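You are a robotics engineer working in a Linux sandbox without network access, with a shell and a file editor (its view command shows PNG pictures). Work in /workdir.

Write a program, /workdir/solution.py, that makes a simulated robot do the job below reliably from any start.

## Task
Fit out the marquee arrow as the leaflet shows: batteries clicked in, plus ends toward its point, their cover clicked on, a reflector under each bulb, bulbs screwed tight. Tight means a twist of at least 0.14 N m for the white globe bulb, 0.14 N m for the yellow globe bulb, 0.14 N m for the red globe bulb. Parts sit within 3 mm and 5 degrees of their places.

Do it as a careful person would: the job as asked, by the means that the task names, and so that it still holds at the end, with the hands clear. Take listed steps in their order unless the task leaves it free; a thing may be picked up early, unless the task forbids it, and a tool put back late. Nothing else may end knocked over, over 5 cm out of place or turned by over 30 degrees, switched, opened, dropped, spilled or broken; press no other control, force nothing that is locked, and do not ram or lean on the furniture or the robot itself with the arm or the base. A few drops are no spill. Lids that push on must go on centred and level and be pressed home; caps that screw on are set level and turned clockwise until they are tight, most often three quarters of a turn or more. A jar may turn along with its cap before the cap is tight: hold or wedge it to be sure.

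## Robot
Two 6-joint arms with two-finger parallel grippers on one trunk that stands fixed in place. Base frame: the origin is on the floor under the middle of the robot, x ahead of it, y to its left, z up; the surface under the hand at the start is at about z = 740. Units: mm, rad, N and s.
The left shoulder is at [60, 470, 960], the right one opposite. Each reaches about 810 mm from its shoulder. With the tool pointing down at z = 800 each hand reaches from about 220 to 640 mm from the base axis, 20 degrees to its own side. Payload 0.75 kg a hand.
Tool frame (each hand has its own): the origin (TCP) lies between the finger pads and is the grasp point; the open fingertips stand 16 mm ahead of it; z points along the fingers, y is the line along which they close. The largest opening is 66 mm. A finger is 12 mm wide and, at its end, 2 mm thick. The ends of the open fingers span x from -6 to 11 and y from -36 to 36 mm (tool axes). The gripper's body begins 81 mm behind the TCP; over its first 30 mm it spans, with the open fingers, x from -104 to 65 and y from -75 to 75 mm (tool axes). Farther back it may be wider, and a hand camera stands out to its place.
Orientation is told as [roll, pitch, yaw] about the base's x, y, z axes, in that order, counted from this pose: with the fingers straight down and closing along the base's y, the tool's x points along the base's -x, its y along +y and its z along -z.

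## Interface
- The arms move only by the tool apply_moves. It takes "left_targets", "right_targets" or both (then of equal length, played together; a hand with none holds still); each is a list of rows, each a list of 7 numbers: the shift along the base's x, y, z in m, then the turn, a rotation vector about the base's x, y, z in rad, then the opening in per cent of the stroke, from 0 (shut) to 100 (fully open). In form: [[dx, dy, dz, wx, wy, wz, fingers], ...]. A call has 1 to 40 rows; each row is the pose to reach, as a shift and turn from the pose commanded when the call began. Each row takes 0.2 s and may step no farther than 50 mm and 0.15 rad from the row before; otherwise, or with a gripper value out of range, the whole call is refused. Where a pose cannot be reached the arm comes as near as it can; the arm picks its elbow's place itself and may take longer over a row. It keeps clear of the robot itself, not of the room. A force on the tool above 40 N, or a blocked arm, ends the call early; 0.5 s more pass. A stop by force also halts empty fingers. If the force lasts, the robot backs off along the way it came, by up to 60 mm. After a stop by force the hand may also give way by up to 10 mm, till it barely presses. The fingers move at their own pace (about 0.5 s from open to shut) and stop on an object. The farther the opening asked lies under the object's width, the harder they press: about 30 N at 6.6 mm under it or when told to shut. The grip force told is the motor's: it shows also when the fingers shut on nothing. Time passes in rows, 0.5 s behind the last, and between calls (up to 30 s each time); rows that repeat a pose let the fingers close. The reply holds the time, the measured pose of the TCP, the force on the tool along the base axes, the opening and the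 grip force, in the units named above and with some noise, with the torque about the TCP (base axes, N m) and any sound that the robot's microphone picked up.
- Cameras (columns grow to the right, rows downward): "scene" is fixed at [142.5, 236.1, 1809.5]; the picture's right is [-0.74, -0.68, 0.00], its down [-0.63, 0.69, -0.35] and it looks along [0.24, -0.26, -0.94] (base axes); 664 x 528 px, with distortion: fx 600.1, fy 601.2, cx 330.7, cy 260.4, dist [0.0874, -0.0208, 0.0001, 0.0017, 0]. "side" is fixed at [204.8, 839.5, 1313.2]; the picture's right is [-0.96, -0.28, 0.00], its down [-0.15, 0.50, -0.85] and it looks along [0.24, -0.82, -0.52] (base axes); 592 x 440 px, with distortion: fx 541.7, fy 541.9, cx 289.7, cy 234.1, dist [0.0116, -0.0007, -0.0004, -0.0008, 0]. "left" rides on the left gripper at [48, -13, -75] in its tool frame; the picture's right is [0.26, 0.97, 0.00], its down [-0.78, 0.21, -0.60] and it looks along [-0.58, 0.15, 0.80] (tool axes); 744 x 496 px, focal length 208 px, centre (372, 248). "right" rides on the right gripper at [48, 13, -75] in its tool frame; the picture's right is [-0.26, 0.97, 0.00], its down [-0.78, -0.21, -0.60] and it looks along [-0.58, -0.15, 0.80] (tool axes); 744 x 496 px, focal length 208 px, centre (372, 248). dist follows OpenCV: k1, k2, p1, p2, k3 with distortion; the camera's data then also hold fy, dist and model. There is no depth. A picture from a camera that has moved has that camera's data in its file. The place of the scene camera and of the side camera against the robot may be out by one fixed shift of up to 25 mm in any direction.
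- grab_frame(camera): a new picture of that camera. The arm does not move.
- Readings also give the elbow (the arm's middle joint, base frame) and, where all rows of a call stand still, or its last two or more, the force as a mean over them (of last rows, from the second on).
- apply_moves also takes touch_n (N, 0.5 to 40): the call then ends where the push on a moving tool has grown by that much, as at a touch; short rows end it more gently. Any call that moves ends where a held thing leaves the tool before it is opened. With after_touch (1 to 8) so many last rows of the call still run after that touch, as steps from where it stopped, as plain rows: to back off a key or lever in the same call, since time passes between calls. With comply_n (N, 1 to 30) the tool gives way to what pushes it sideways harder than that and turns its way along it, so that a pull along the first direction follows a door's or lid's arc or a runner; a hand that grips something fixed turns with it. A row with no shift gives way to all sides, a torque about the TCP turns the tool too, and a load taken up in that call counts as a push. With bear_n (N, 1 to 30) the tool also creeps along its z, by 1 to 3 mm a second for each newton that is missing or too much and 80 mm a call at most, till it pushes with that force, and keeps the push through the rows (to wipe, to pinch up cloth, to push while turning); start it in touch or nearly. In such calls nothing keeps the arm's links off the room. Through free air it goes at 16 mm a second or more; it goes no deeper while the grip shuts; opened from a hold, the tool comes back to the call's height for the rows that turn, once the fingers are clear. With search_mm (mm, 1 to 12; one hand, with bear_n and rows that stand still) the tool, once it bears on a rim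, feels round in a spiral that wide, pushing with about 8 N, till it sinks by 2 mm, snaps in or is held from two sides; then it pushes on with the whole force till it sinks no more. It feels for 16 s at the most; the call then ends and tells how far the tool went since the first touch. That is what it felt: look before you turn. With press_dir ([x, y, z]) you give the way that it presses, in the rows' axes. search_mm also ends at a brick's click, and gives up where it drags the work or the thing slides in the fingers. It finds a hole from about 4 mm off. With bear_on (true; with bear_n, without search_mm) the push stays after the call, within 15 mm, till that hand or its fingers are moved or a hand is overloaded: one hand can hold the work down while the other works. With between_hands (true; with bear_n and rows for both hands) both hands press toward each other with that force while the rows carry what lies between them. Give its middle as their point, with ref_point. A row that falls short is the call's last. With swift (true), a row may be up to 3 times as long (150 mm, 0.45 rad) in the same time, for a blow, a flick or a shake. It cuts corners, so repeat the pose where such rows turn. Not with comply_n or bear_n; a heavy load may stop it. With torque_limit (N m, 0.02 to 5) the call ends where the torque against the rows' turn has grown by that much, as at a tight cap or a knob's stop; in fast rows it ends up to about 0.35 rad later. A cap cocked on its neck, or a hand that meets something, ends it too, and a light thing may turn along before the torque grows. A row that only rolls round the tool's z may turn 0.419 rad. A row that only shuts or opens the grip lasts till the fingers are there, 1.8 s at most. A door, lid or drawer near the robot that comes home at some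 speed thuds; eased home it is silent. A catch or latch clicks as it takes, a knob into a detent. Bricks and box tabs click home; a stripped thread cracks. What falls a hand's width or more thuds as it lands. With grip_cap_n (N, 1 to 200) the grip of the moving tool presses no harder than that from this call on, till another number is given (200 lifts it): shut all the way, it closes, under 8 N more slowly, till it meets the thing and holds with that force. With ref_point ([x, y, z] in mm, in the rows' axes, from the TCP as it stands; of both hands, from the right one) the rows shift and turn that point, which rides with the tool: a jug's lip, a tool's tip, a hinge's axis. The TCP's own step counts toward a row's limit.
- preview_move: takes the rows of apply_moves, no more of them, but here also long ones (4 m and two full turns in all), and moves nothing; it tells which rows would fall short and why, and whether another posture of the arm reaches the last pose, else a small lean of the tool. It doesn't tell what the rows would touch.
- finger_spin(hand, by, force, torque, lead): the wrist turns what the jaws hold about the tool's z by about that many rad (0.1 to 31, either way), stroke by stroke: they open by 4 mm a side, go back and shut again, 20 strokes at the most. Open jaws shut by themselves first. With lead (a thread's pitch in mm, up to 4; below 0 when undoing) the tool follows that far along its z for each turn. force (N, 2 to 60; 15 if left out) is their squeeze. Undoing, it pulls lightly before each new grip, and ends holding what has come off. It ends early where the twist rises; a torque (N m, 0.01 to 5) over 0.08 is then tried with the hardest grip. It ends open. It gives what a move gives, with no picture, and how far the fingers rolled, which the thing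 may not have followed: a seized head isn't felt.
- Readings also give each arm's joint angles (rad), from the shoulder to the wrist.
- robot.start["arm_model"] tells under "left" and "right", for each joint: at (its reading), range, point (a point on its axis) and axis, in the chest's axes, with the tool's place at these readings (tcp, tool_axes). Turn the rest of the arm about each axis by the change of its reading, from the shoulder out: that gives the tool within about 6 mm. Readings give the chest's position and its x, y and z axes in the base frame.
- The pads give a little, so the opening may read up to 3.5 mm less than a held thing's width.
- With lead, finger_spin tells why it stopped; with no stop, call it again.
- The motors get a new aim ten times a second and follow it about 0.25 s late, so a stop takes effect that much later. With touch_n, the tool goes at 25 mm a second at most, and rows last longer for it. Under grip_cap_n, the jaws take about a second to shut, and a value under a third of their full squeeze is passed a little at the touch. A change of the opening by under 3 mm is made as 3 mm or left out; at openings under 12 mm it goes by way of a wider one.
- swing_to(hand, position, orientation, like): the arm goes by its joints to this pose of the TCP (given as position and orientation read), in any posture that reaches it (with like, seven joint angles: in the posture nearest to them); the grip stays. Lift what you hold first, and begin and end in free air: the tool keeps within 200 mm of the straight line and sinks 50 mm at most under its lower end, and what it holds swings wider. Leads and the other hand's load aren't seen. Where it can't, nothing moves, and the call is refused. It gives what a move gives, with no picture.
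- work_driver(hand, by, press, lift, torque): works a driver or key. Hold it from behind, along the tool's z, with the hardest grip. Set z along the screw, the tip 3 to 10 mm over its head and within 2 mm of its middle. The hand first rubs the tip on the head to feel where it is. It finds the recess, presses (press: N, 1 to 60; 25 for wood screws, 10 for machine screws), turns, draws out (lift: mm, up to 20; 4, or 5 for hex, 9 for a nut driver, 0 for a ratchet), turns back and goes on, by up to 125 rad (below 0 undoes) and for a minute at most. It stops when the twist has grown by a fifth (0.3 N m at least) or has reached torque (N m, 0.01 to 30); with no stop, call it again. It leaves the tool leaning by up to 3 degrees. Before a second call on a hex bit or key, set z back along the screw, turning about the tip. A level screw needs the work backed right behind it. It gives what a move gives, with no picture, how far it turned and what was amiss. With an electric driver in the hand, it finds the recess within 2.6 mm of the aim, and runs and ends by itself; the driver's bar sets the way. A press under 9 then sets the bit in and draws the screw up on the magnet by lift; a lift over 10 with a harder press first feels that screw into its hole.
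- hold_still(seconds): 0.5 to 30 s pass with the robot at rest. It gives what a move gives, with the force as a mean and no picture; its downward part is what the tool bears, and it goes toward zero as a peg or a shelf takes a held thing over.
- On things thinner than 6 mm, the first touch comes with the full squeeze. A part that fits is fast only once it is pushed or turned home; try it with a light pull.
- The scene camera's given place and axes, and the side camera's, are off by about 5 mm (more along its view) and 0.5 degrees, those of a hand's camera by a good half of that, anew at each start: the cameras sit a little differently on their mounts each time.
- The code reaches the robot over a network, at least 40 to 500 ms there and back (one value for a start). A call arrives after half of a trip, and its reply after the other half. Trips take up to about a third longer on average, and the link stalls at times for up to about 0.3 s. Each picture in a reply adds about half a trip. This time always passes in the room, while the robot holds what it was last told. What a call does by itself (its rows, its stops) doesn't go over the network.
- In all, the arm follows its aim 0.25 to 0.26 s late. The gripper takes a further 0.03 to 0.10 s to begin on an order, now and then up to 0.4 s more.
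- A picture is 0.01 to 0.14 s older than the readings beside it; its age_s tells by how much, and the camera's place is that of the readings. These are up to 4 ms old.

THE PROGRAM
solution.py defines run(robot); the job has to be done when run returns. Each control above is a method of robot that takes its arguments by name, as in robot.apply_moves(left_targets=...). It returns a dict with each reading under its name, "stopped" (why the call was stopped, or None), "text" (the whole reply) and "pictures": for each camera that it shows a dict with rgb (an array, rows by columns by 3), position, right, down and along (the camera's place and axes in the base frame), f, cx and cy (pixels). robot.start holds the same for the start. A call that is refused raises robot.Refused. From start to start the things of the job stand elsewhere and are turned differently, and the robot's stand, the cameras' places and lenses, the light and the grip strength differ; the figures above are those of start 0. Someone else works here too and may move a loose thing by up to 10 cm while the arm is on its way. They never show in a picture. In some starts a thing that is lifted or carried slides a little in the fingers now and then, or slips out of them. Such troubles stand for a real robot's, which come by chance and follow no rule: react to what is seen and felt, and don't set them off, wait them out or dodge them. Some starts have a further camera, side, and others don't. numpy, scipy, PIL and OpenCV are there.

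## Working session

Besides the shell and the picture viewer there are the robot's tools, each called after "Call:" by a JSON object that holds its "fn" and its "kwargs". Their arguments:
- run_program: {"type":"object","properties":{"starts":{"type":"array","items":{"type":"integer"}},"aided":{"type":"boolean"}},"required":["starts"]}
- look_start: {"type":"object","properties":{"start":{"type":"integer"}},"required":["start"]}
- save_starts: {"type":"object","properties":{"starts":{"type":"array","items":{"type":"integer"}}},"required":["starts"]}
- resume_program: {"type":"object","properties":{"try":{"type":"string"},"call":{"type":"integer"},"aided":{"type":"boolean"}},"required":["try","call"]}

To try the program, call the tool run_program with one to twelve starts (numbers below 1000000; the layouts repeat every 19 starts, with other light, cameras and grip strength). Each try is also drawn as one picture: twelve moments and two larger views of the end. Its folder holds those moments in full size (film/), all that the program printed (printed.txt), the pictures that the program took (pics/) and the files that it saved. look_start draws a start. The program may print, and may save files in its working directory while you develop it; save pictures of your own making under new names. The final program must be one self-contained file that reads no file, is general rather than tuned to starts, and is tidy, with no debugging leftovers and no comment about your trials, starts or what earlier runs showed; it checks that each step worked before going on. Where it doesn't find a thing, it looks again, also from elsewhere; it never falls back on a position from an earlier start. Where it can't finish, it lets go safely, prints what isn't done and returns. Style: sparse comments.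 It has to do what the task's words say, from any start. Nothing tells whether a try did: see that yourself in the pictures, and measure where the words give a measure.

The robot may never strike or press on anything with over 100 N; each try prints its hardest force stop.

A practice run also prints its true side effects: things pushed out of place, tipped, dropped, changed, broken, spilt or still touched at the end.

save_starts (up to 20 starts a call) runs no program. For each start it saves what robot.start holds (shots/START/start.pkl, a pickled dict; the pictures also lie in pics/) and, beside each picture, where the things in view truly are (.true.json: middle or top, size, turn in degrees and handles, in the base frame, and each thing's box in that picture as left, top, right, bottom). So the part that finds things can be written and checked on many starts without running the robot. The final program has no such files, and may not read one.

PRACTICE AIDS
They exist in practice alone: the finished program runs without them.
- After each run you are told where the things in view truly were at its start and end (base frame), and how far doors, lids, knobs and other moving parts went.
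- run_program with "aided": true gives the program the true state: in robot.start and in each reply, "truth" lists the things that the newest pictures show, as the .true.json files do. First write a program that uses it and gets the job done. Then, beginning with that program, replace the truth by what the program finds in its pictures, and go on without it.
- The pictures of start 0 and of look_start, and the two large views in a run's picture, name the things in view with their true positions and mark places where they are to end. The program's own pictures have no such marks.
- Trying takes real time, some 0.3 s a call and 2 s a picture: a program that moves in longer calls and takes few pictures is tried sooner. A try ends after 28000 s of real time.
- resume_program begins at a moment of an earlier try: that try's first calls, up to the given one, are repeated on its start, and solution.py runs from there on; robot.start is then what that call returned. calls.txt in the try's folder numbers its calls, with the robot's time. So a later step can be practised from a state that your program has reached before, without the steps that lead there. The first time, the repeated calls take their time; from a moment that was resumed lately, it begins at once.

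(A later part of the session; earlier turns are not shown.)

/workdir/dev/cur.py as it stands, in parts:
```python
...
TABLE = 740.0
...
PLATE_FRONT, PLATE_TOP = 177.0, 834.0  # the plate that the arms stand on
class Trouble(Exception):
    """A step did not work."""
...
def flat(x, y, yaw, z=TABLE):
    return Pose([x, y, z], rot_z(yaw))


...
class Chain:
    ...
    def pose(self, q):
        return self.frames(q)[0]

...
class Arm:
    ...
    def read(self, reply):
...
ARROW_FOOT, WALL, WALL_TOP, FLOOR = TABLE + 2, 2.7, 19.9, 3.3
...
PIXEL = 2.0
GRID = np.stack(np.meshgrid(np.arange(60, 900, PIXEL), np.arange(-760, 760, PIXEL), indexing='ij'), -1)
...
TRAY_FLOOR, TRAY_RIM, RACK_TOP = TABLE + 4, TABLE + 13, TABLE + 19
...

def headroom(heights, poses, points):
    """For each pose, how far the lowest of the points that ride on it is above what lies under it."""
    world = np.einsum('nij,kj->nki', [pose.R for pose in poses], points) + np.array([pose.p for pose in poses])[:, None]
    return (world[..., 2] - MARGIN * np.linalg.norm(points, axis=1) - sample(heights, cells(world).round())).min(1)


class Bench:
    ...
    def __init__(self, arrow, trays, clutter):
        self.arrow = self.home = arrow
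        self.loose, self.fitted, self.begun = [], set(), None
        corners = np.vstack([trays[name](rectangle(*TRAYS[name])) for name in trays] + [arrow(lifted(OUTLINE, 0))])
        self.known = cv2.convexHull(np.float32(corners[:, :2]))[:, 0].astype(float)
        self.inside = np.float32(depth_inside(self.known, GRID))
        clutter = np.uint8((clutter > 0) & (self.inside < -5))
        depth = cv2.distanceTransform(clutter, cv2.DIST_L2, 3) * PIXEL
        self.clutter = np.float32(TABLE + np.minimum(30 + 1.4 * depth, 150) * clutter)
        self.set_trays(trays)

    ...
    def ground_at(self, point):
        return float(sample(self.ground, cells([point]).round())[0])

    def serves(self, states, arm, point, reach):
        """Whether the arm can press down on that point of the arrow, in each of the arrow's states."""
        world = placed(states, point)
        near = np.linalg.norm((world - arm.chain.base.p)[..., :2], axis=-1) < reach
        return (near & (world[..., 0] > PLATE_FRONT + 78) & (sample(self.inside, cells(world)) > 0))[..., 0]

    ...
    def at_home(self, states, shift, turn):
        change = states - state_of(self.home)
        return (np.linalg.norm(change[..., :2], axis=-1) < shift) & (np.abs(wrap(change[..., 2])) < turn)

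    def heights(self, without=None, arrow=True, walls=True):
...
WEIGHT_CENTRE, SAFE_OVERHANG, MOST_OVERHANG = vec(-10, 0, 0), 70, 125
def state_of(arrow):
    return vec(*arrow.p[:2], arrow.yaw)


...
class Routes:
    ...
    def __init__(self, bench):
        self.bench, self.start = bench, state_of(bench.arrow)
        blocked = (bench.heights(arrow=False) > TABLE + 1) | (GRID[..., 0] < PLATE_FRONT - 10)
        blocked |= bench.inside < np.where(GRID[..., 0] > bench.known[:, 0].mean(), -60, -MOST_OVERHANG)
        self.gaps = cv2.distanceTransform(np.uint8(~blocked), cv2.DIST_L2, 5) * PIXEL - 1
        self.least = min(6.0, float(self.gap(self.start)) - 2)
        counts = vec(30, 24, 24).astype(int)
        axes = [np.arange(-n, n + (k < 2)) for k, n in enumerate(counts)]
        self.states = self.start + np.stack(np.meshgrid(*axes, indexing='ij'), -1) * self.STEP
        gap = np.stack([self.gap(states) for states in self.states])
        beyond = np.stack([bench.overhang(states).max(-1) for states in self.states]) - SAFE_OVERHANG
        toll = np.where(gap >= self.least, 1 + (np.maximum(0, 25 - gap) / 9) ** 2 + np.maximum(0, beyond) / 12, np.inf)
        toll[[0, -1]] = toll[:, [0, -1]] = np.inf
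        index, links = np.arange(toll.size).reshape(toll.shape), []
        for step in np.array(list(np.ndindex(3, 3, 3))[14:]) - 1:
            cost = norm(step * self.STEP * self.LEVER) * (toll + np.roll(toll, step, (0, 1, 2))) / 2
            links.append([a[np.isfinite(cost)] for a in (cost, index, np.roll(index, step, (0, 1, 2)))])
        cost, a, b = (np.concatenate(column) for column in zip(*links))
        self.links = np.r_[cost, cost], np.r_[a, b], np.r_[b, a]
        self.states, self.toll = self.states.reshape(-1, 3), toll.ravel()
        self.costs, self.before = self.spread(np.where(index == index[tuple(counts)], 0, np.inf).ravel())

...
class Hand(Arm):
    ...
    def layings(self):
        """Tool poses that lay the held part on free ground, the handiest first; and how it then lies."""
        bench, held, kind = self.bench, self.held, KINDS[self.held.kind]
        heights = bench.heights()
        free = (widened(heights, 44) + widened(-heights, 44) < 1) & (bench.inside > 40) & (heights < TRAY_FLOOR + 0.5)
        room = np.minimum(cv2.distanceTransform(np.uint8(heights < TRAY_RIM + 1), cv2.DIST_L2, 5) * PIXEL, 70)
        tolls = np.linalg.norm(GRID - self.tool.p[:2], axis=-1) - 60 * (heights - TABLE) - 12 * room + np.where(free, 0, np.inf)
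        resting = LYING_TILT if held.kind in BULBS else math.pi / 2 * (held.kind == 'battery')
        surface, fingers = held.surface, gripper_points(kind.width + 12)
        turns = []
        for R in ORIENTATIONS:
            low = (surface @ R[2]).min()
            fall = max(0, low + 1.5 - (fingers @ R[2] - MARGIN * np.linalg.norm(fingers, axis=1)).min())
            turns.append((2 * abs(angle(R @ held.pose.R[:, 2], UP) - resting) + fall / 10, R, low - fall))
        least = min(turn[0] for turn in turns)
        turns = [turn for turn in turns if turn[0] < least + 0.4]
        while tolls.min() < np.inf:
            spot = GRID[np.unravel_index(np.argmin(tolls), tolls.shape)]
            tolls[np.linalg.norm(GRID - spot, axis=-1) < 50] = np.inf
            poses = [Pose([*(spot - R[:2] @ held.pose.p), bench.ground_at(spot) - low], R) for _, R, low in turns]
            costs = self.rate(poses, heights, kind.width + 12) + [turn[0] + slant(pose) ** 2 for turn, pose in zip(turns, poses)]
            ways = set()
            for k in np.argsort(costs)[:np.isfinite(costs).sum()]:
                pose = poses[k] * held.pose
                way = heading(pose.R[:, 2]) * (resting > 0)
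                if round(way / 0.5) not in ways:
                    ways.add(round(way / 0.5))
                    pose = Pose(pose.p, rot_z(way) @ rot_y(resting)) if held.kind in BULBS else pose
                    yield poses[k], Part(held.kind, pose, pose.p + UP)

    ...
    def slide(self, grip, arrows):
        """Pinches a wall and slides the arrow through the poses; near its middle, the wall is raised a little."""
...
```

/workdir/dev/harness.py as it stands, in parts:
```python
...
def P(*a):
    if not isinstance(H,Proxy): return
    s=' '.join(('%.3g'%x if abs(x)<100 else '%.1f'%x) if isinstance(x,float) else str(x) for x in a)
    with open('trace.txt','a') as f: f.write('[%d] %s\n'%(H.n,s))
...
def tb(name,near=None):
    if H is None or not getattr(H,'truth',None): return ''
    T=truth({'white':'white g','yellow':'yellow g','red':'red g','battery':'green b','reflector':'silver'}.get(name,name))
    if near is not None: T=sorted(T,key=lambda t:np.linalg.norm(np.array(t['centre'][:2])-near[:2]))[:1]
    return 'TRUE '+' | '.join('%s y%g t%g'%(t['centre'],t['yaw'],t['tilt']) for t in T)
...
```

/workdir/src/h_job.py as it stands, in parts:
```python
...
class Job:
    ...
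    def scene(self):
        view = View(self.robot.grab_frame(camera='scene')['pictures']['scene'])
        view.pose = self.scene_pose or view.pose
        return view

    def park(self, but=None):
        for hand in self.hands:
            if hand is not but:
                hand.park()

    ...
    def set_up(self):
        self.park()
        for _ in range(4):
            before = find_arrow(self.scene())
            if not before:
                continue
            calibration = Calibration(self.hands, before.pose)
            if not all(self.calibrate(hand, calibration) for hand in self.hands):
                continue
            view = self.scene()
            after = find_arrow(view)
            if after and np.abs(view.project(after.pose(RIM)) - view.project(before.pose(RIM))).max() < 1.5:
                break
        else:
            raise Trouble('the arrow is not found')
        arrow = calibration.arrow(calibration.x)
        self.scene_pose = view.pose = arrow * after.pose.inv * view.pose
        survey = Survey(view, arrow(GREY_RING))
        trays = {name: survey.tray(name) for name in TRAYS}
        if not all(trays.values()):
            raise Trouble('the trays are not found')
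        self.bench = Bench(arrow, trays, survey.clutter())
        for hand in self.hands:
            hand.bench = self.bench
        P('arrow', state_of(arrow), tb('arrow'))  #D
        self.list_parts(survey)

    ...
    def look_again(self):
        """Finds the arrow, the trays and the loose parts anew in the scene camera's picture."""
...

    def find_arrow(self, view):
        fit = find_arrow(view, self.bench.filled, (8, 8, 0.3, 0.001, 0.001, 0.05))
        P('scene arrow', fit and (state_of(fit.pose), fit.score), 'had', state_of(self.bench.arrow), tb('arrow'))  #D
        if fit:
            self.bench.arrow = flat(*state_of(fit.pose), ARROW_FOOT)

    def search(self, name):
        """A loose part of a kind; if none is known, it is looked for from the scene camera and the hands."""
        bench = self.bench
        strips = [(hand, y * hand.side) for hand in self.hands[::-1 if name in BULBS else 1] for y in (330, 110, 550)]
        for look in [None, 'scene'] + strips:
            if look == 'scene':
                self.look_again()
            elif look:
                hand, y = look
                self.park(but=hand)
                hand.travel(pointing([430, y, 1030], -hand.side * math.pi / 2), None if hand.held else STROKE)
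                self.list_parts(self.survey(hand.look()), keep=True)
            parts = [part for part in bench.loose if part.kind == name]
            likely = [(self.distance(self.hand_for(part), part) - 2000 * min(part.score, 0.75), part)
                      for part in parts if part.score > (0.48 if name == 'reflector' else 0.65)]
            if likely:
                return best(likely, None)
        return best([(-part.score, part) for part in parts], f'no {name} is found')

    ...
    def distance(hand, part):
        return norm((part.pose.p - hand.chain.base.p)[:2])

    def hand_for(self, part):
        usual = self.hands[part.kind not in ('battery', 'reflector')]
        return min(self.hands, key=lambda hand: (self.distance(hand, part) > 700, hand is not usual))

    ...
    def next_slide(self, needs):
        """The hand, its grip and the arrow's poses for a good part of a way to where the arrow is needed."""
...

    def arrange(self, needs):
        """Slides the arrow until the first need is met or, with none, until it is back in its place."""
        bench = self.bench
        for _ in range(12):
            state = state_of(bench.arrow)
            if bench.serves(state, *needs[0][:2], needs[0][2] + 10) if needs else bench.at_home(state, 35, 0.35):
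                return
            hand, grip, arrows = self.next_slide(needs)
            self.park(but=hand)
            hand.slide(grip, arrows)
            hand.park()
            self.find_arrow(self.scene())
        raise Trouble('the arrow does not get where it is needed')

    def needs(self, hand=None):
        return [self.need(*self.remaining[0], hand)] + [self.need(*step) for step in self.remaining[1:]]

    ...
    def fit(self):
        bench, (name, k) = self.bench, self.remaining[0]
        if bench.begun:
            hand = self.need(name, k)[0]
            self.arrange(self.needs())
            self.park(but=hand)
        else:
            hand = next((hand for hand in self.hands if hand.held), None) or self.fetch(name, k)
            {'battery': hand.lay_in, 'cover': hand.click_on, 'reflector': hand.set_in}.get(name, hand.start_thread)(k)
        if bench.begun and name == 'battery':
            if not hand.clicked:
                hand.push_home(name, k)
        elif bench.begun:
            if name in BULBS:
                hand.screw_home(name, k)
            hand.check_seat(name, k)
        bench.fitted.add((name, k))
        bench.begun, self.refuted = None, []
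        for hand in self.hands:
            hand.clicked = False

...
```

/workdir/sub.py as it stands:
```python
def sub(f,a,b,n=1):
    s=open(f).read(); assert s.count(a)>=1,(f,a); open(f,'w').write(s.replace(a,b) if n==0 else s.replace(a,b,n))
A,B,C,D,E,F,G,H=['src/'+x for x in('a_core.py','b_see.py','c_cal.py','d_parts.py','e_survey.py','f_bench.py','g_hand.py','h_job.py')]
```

```bash
cd /workdir && cat > tmp/e8.py <<'E'
from sub import *
sub(F,"""        blocked = (bench.heights(arrow=False) > TABLE + 1) | (GRID[..., 0] < PLATE_FRONT - 10)
        blocked |= bench.inside < np.where(GRID[..., 0] > bench.known[:, 0].mean(), -60, -MOST_OVERHANG)
        self.gaps = cv2.distanceTransform(np.uint8(~blocked), cv2.DIST_L2, 5) * PIXEL - 1
""","""        taken = bench.heights(arrow=False) > TABLE + 1
        blocked = taken | (GRID[..., 0] < PLATE_FRONT - 10)
        blocked |= bench.inside < np.where(GRID[..., 0] > bench.known[:, 0].mean(), -60, -MOST_OVERHANG)
        # A touch can set a loose part rolling, so its distance counts half.
        self.gaps = np.minimum(distances(blocked) - 1, distances(taken & (bench.ground == TABLE)) / 2 + 2.5)
""")
sub(F,"""def headroom(""","""def distances(mask):
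    return cv2.distanceTransform(np.uint8(mask == 0), cv2.DIST_L2, 5) * PIXEL


def headroom(""")
sub(F,"""        clutter = np.uint8((clutter > 0) & (self.inside < -5))
        depth = cv2.distanceTransform(clutter, cv2.DIST_L2, 3) * PIXEL
        self.clutter = np.float32(TABLE + np.minimum(30 + 1.4 * depth, 150) * clutter)
""","""        clutter = (clutter > 0) & (self.inside < -5)
        self.clutter = np.float32(TABLE + np.minimum(30 + 1.4 * distances(~clutter), 150) * clutter)
""")
sub(G,"np.minimum(cv2.distanceTransform(np.uint8(heights < TRAY_RIM + 1), cv2.DIST_L2, 5) * PIXEL, 70)","np.minimum(distances(heights >= TRAY_RIM + 1), 70)")
sub(H,'''    def arrange(self, needs):
        """Slides the arrow until the first need is met or, with none, until it is back in its place."""
        bench = self.bench
        for _ in range(12):
            state = state_of(bench.arrow)
            if bench.serves(state, *needs[0][:2], needs[0][2] + 10) if needs else bench.at_home(state, 35, 0.35):
                return
            hand, grip, arrows = self.next_slide(needs)
            self.park(but=hand)
            hand.slide(grip, arrows)
            hand.park()
            self.find_arrow(self.scene())
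        raise Trouble('the arrow does not get where it is needed')
''','''    def arranged(self, needs):
        """Whether the first need is met or, with none, whether the arrow is back in its place."""
        state = state_of(self.bench.arrow)
        return self.bench.serves(state, *needs[0][:2], needs[0][2] + 10) if needs else self.bench.at_home(state, 35, 0.35)

    def arrange(self, needs):
        """Slides the arrow to where it is needed, with a fresh look at the table before and after each slide."""
        for _ in range(12):
            self.look_again()
            if self.arranged(needs):
                return
            hand, grip, arrows = self.next_slide(needs)
            hand.slide(grip, arrows)
        raise Trouble('the arrow does not get where it is needed')
''')
sub(H,'''        for _ in range(4):
            part = self.search(name)
            hand = self.hand_for(part)
            self.arrange(self.needs(hand))
            self.park(but=hand)
''','''        for _ in range(6):
            part = self.search(name)
            hand = self.hand_for(part)
            if not self.arranged(self.needs(hand)):
                self.arrange(self.needs(hand))
                continue
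            self.park(but=hand)
''')
sub(H,'''            self.arrange(self.needs())
            self.park(but=hand)
''','''            if not self.arranged(self.needs()):
                self.arrange(self.needs())
            self.park(but=hand)
''')
sub(H,"key=lambda hand: (self.distance(hand, part) > 700, hand is not usual))","key=lambda hand: (max(self.distance(hand, part), 700), hand is not usual))")
sub(H,'''            likely = [(self.distance(self.hand_for(part), part) - 2000 * min(part.score, 0.75), part)
                      for part in parts if part.score > (0.48 if name == 'reflector' else 0.65)]
''','''            likely = [(self.distance(self.hand_for(part), part) - 2000 * min(part.score, 0.75)
                       - 200 * (bench.ground_at(part.pose.p) == TABLE), part)
                      for part in parts if part.score > (0.48 if name == 'reflector' else 0.65)]
''')
sub(H,'''        view = self.scene()
        self.find_arrow(view)
        survey = self.survey(view)
''','''        view = self.scene()
        fit = find_arrow(view, self.bench.filled, (8, 8, 0.3, 0.001, 0.001, 0.05))
        P('scene arrow', fit and (state_of(fit.pose), fit.score), 'had', state_of(self.bench.arrow), tb('arrow'))  #D
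        if fit:
            self.bench.arrow = flat(*state_of(fit.pose), ARROW_FOOT)
        survey = self.survey(view)
''')
s=open(H).read()
a=s.index('    def find_arrow(self, view):'); b=s.index('    def search(self')
open(H,'w').write(s[:a]+s[b:])
E
python3 -c "
import sys; sys.path.insert(0,'/workdir'); exec(open('tmp/e8.py').read())" && python3 build.py - && sed -n '/def look_again/,/def search/p' src/h_job.py; grep -n "find_arrow" src/*.py dev/j.py tmp/t_*.py | head -20; cat dev/j.py; cat build.py
```

```text
    def look_again(self):
        """Finds the arrow, the trays and the loose parts anew in the scene camera's picture."""
        self.park()
        view = self.scene()
        fit = find_arrow(view, self.bench.filled, (8, 8, 0.3, 0.001, 0.001, 0.05))
        P('scene arrow', fit and (state_of(fit.pose), fit.score), 'had', state_of(self.bench.arrow), tb('arrow'))  #D
        if fit:
            self.bench.arrow = flat(*state_of(fit.pose), ARROW_FOOT)
        survey = self.survey(view)
        trays = {name: survey.tray(name) for name in TRAYS}
        if all(tray and norm(tray.p - self.bench.trays[name].p) < 150 for name, tray in trays.items()):
            P('trays', *[tray.minus(self.bench.trays[name])[[0, 1, 5]] for name, tray in trays.items()])  #D
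            self.bench.set_trays(trays)
        self.list_parts(survey)

    def search(self, name):
src/e_survey.py:62:def find_arrow(view, fitted=(), spread=(8, 8, 15, 0.01, 0.01, 0.05)):
src/h_job.py:56:            before = find_arrow(self.scene())
src/h_job.py:63:            after = find_arrow(view)
src/h_job.py:123:        fit = find_arrow(view, self.bench.filled, (8, 8, 0.3, 0.001, 0.001, 0.05))
tmp/t_put.py:5:    J.park=lambda but=None:None;J.find_arrow=lambda v:None;J.scene=lambda:None
tmp/t_route.py:5:    J.park=lambda but=None:None;J.find_arrow=lambda v:None;J.scene=lambda:None
def main(robot):
    job = restore() if RESUME else Job(robot)
    stop = int(RESUME[2]) if len(RESUME) > 2 else 14
    if not hasattr(job, 'steps'): job.steps = STEPS
    for h in job.hands: h.clicked = False
    try:
        if stop < 14:
            if not job.bench: job.set_up()
            for _ in job.remaining[:stop]:
                checkpoint(job, job.remaining[0]); job.insist(job.fit)
            checkpoint(job, 'cut')
        else:
            job.work()
    except Trouble as t:
        P('GAVE UP', t, job.remaining)
    job.leave()
    P('time', job.hands[1].reply['time_s'], job.hands[0].reply['time_s'])
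"""python3 build.py            -> final solution.py
python3 build.py exp.py [resume_dir call] -> dev solution (dev/cur.py + harness + experiment)"""
import sys,glob,shutil
src=''.join(open(f).read() for f in sorted(glob.glob('/workdir/src/*.py')))
open('/workdir/dev/cur.py','w').write(src)
if len(sys.argv)==1:
    open('/workdir/solution.py','w').write(''.join(l for l in src.splitlines(True) if not l.rstrip().endswith('#D')))
elif sys.argv[1]!='-':
    exp=open(sys.argv[1]).read()
    res=sys.argv[2:] 
    open('/workdir/solution.py','w').write(f'''import sys
sys.path.insert(0,'/workdir/dev')
from cur import *
import cur, harness
from harness import checkpoint, restore, truth, P
RESUME={res!r}
{exp}
def run(robot):
    harness.launch(robot, main, RESUME)
''')
```

```bash
cd /workdir && python3 build.py dev/j.py && cat dev/harness.py && df -h /workdir | tail -1 && du -sh runs
```

```text
import pickle,cv2,numpy as np,time,traceback,io,os,glob,sys,shutil
np.set_printoptions(linewidth=200,suppress=True,precision=2)
H=None
def P(*a):
    if not isinstance(H,Proxy): return
    s=' '.join(('%.3g'%x if abs(x)<100 else '%.1f'%x) if isinstance(x,float) else str(x) for x in a)
    with open('trace.txt','a') as f: f.write('[%d] %s\n'%(H.n,s))
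def pack(r):
    r=dict(r)
    if r.get('pictures'):
        r['pictures']={c:dict(p,rgb=cv2.imencode('.png',np.ascontiguousarray(p['rgb']),[cv2.IMWRITE_PNG_COMPRESSION,1])[1].tobytes()) for c,p in r['pictures'].items()}
    return r
def unpack(r):
    r=dict(r)
    if r.get('pictures'):
        r['pictures']={c:dict(p,rgb=cv2.imdecode(np.frombuffer(p['rgb'],np.uint8),1)) for c,p in r['pictures'].items()}
    return r
class Proxy:
    def __init__(s,robot,n=0):
        s.real=robot;s.start=robot.start;s.Refused=robot.Refused;s.n=n;s.truth=robot.start.get('truth')
        s.f=open('log.pkl','wb');s.put(dict(n=n,name='start',kw={},r=pack(robot.start)))
    def put(s,e): pickle.dump(e,s.f);s.f.flush()
    def __getattr__(s,name):
        if name.startswith('__'): raise AttributeError(name)
        def call(**kw):
            r=getattr(s.real,name)(**kw);s.n+=1
            if r.get('truth') is not None: s.truth=r['truth']
            s.put(dict(n=s.n,name=name,kw=kw,r=pack(r)))
            if r.get('stopped'): P('stopped:',r['stopped'])
            for line in r.get('text','').split('\n'):
                if line and not line.startswith(('left','right','chest','time_s','stops so far')) and name!='grab_frame' and not (r.get('stopped') and r['stopped'] in line): P('  >',line[:260])
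            return r
        return call
def truth(name=''):
    T=H.truth['things'] if isinstance(H.truth,dict) else H.truth
    return [t for t in T if name in t['name']]
def tb(name,near=None):
    if H is None or not getattr(H,'truth',None): return ''
    T=truth({'white':'white g','yellow':'yellow g','red':'red g','battery':'green b','reflector':'silver'}.get(name,name))
    if near is not None: T=sorted(T,key=lambda t:np.linalg.norm(np.array(t['centre'][:2])-near[:2]))[:1]
    return 'TRUE '+' | '.join('%s y%g t%g'%(t['centre'],t['yaw'],t['tilt']) for t in T)
class Pk(pickle.Pickler):
    def persistent_id(s,o): return 'robot' if isinstance(o,Proxy) else None
class Un(pickle.Unpickler):
    def persistent_load(s,i): return H
def checkpoint(obj,label=''):
    if not isinstance(H,Proxy): return
    os.makedirs('ck',exist_ok=True)
    with open('ck/%d.pkl'%H.n,'wb') as f: Pk(f).dump(obj)
    P('checkpoint',label)
def restore(path=None):
    return Un(open(path or H.resume,'rb')).load()
def launch(robot,main,resume):
    global H
    H=Proxy(robot,int(resume[1]) if resume else 0)
    H.__dict__['resume']='/workdir/runs/%s/ck/%s.pkl'%tuple(resume[:2]) if resume else None
    shutil.copy('/workdir/dev/cur.py','cur.py.txt')
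    t=time.time()
    try: main(H)
    except Exception:
        P(traceback.format_exc());print(traceback.format_exc()[-1500:])
    P('end; real %.0f s cpu %.0f s'%(time.time()-t,time.process_time()))
def load(run):
    L=[]
    with open('/workdir/runs/%s/log.pkl'%run,'rb') as f:
        while True:
            try: L.append(pickle.load(f))
            except EOFError: break
    return {e['n']:e for e in L}
/dev/vda        252G   11G   72G  13% /
8.3G	runs
```

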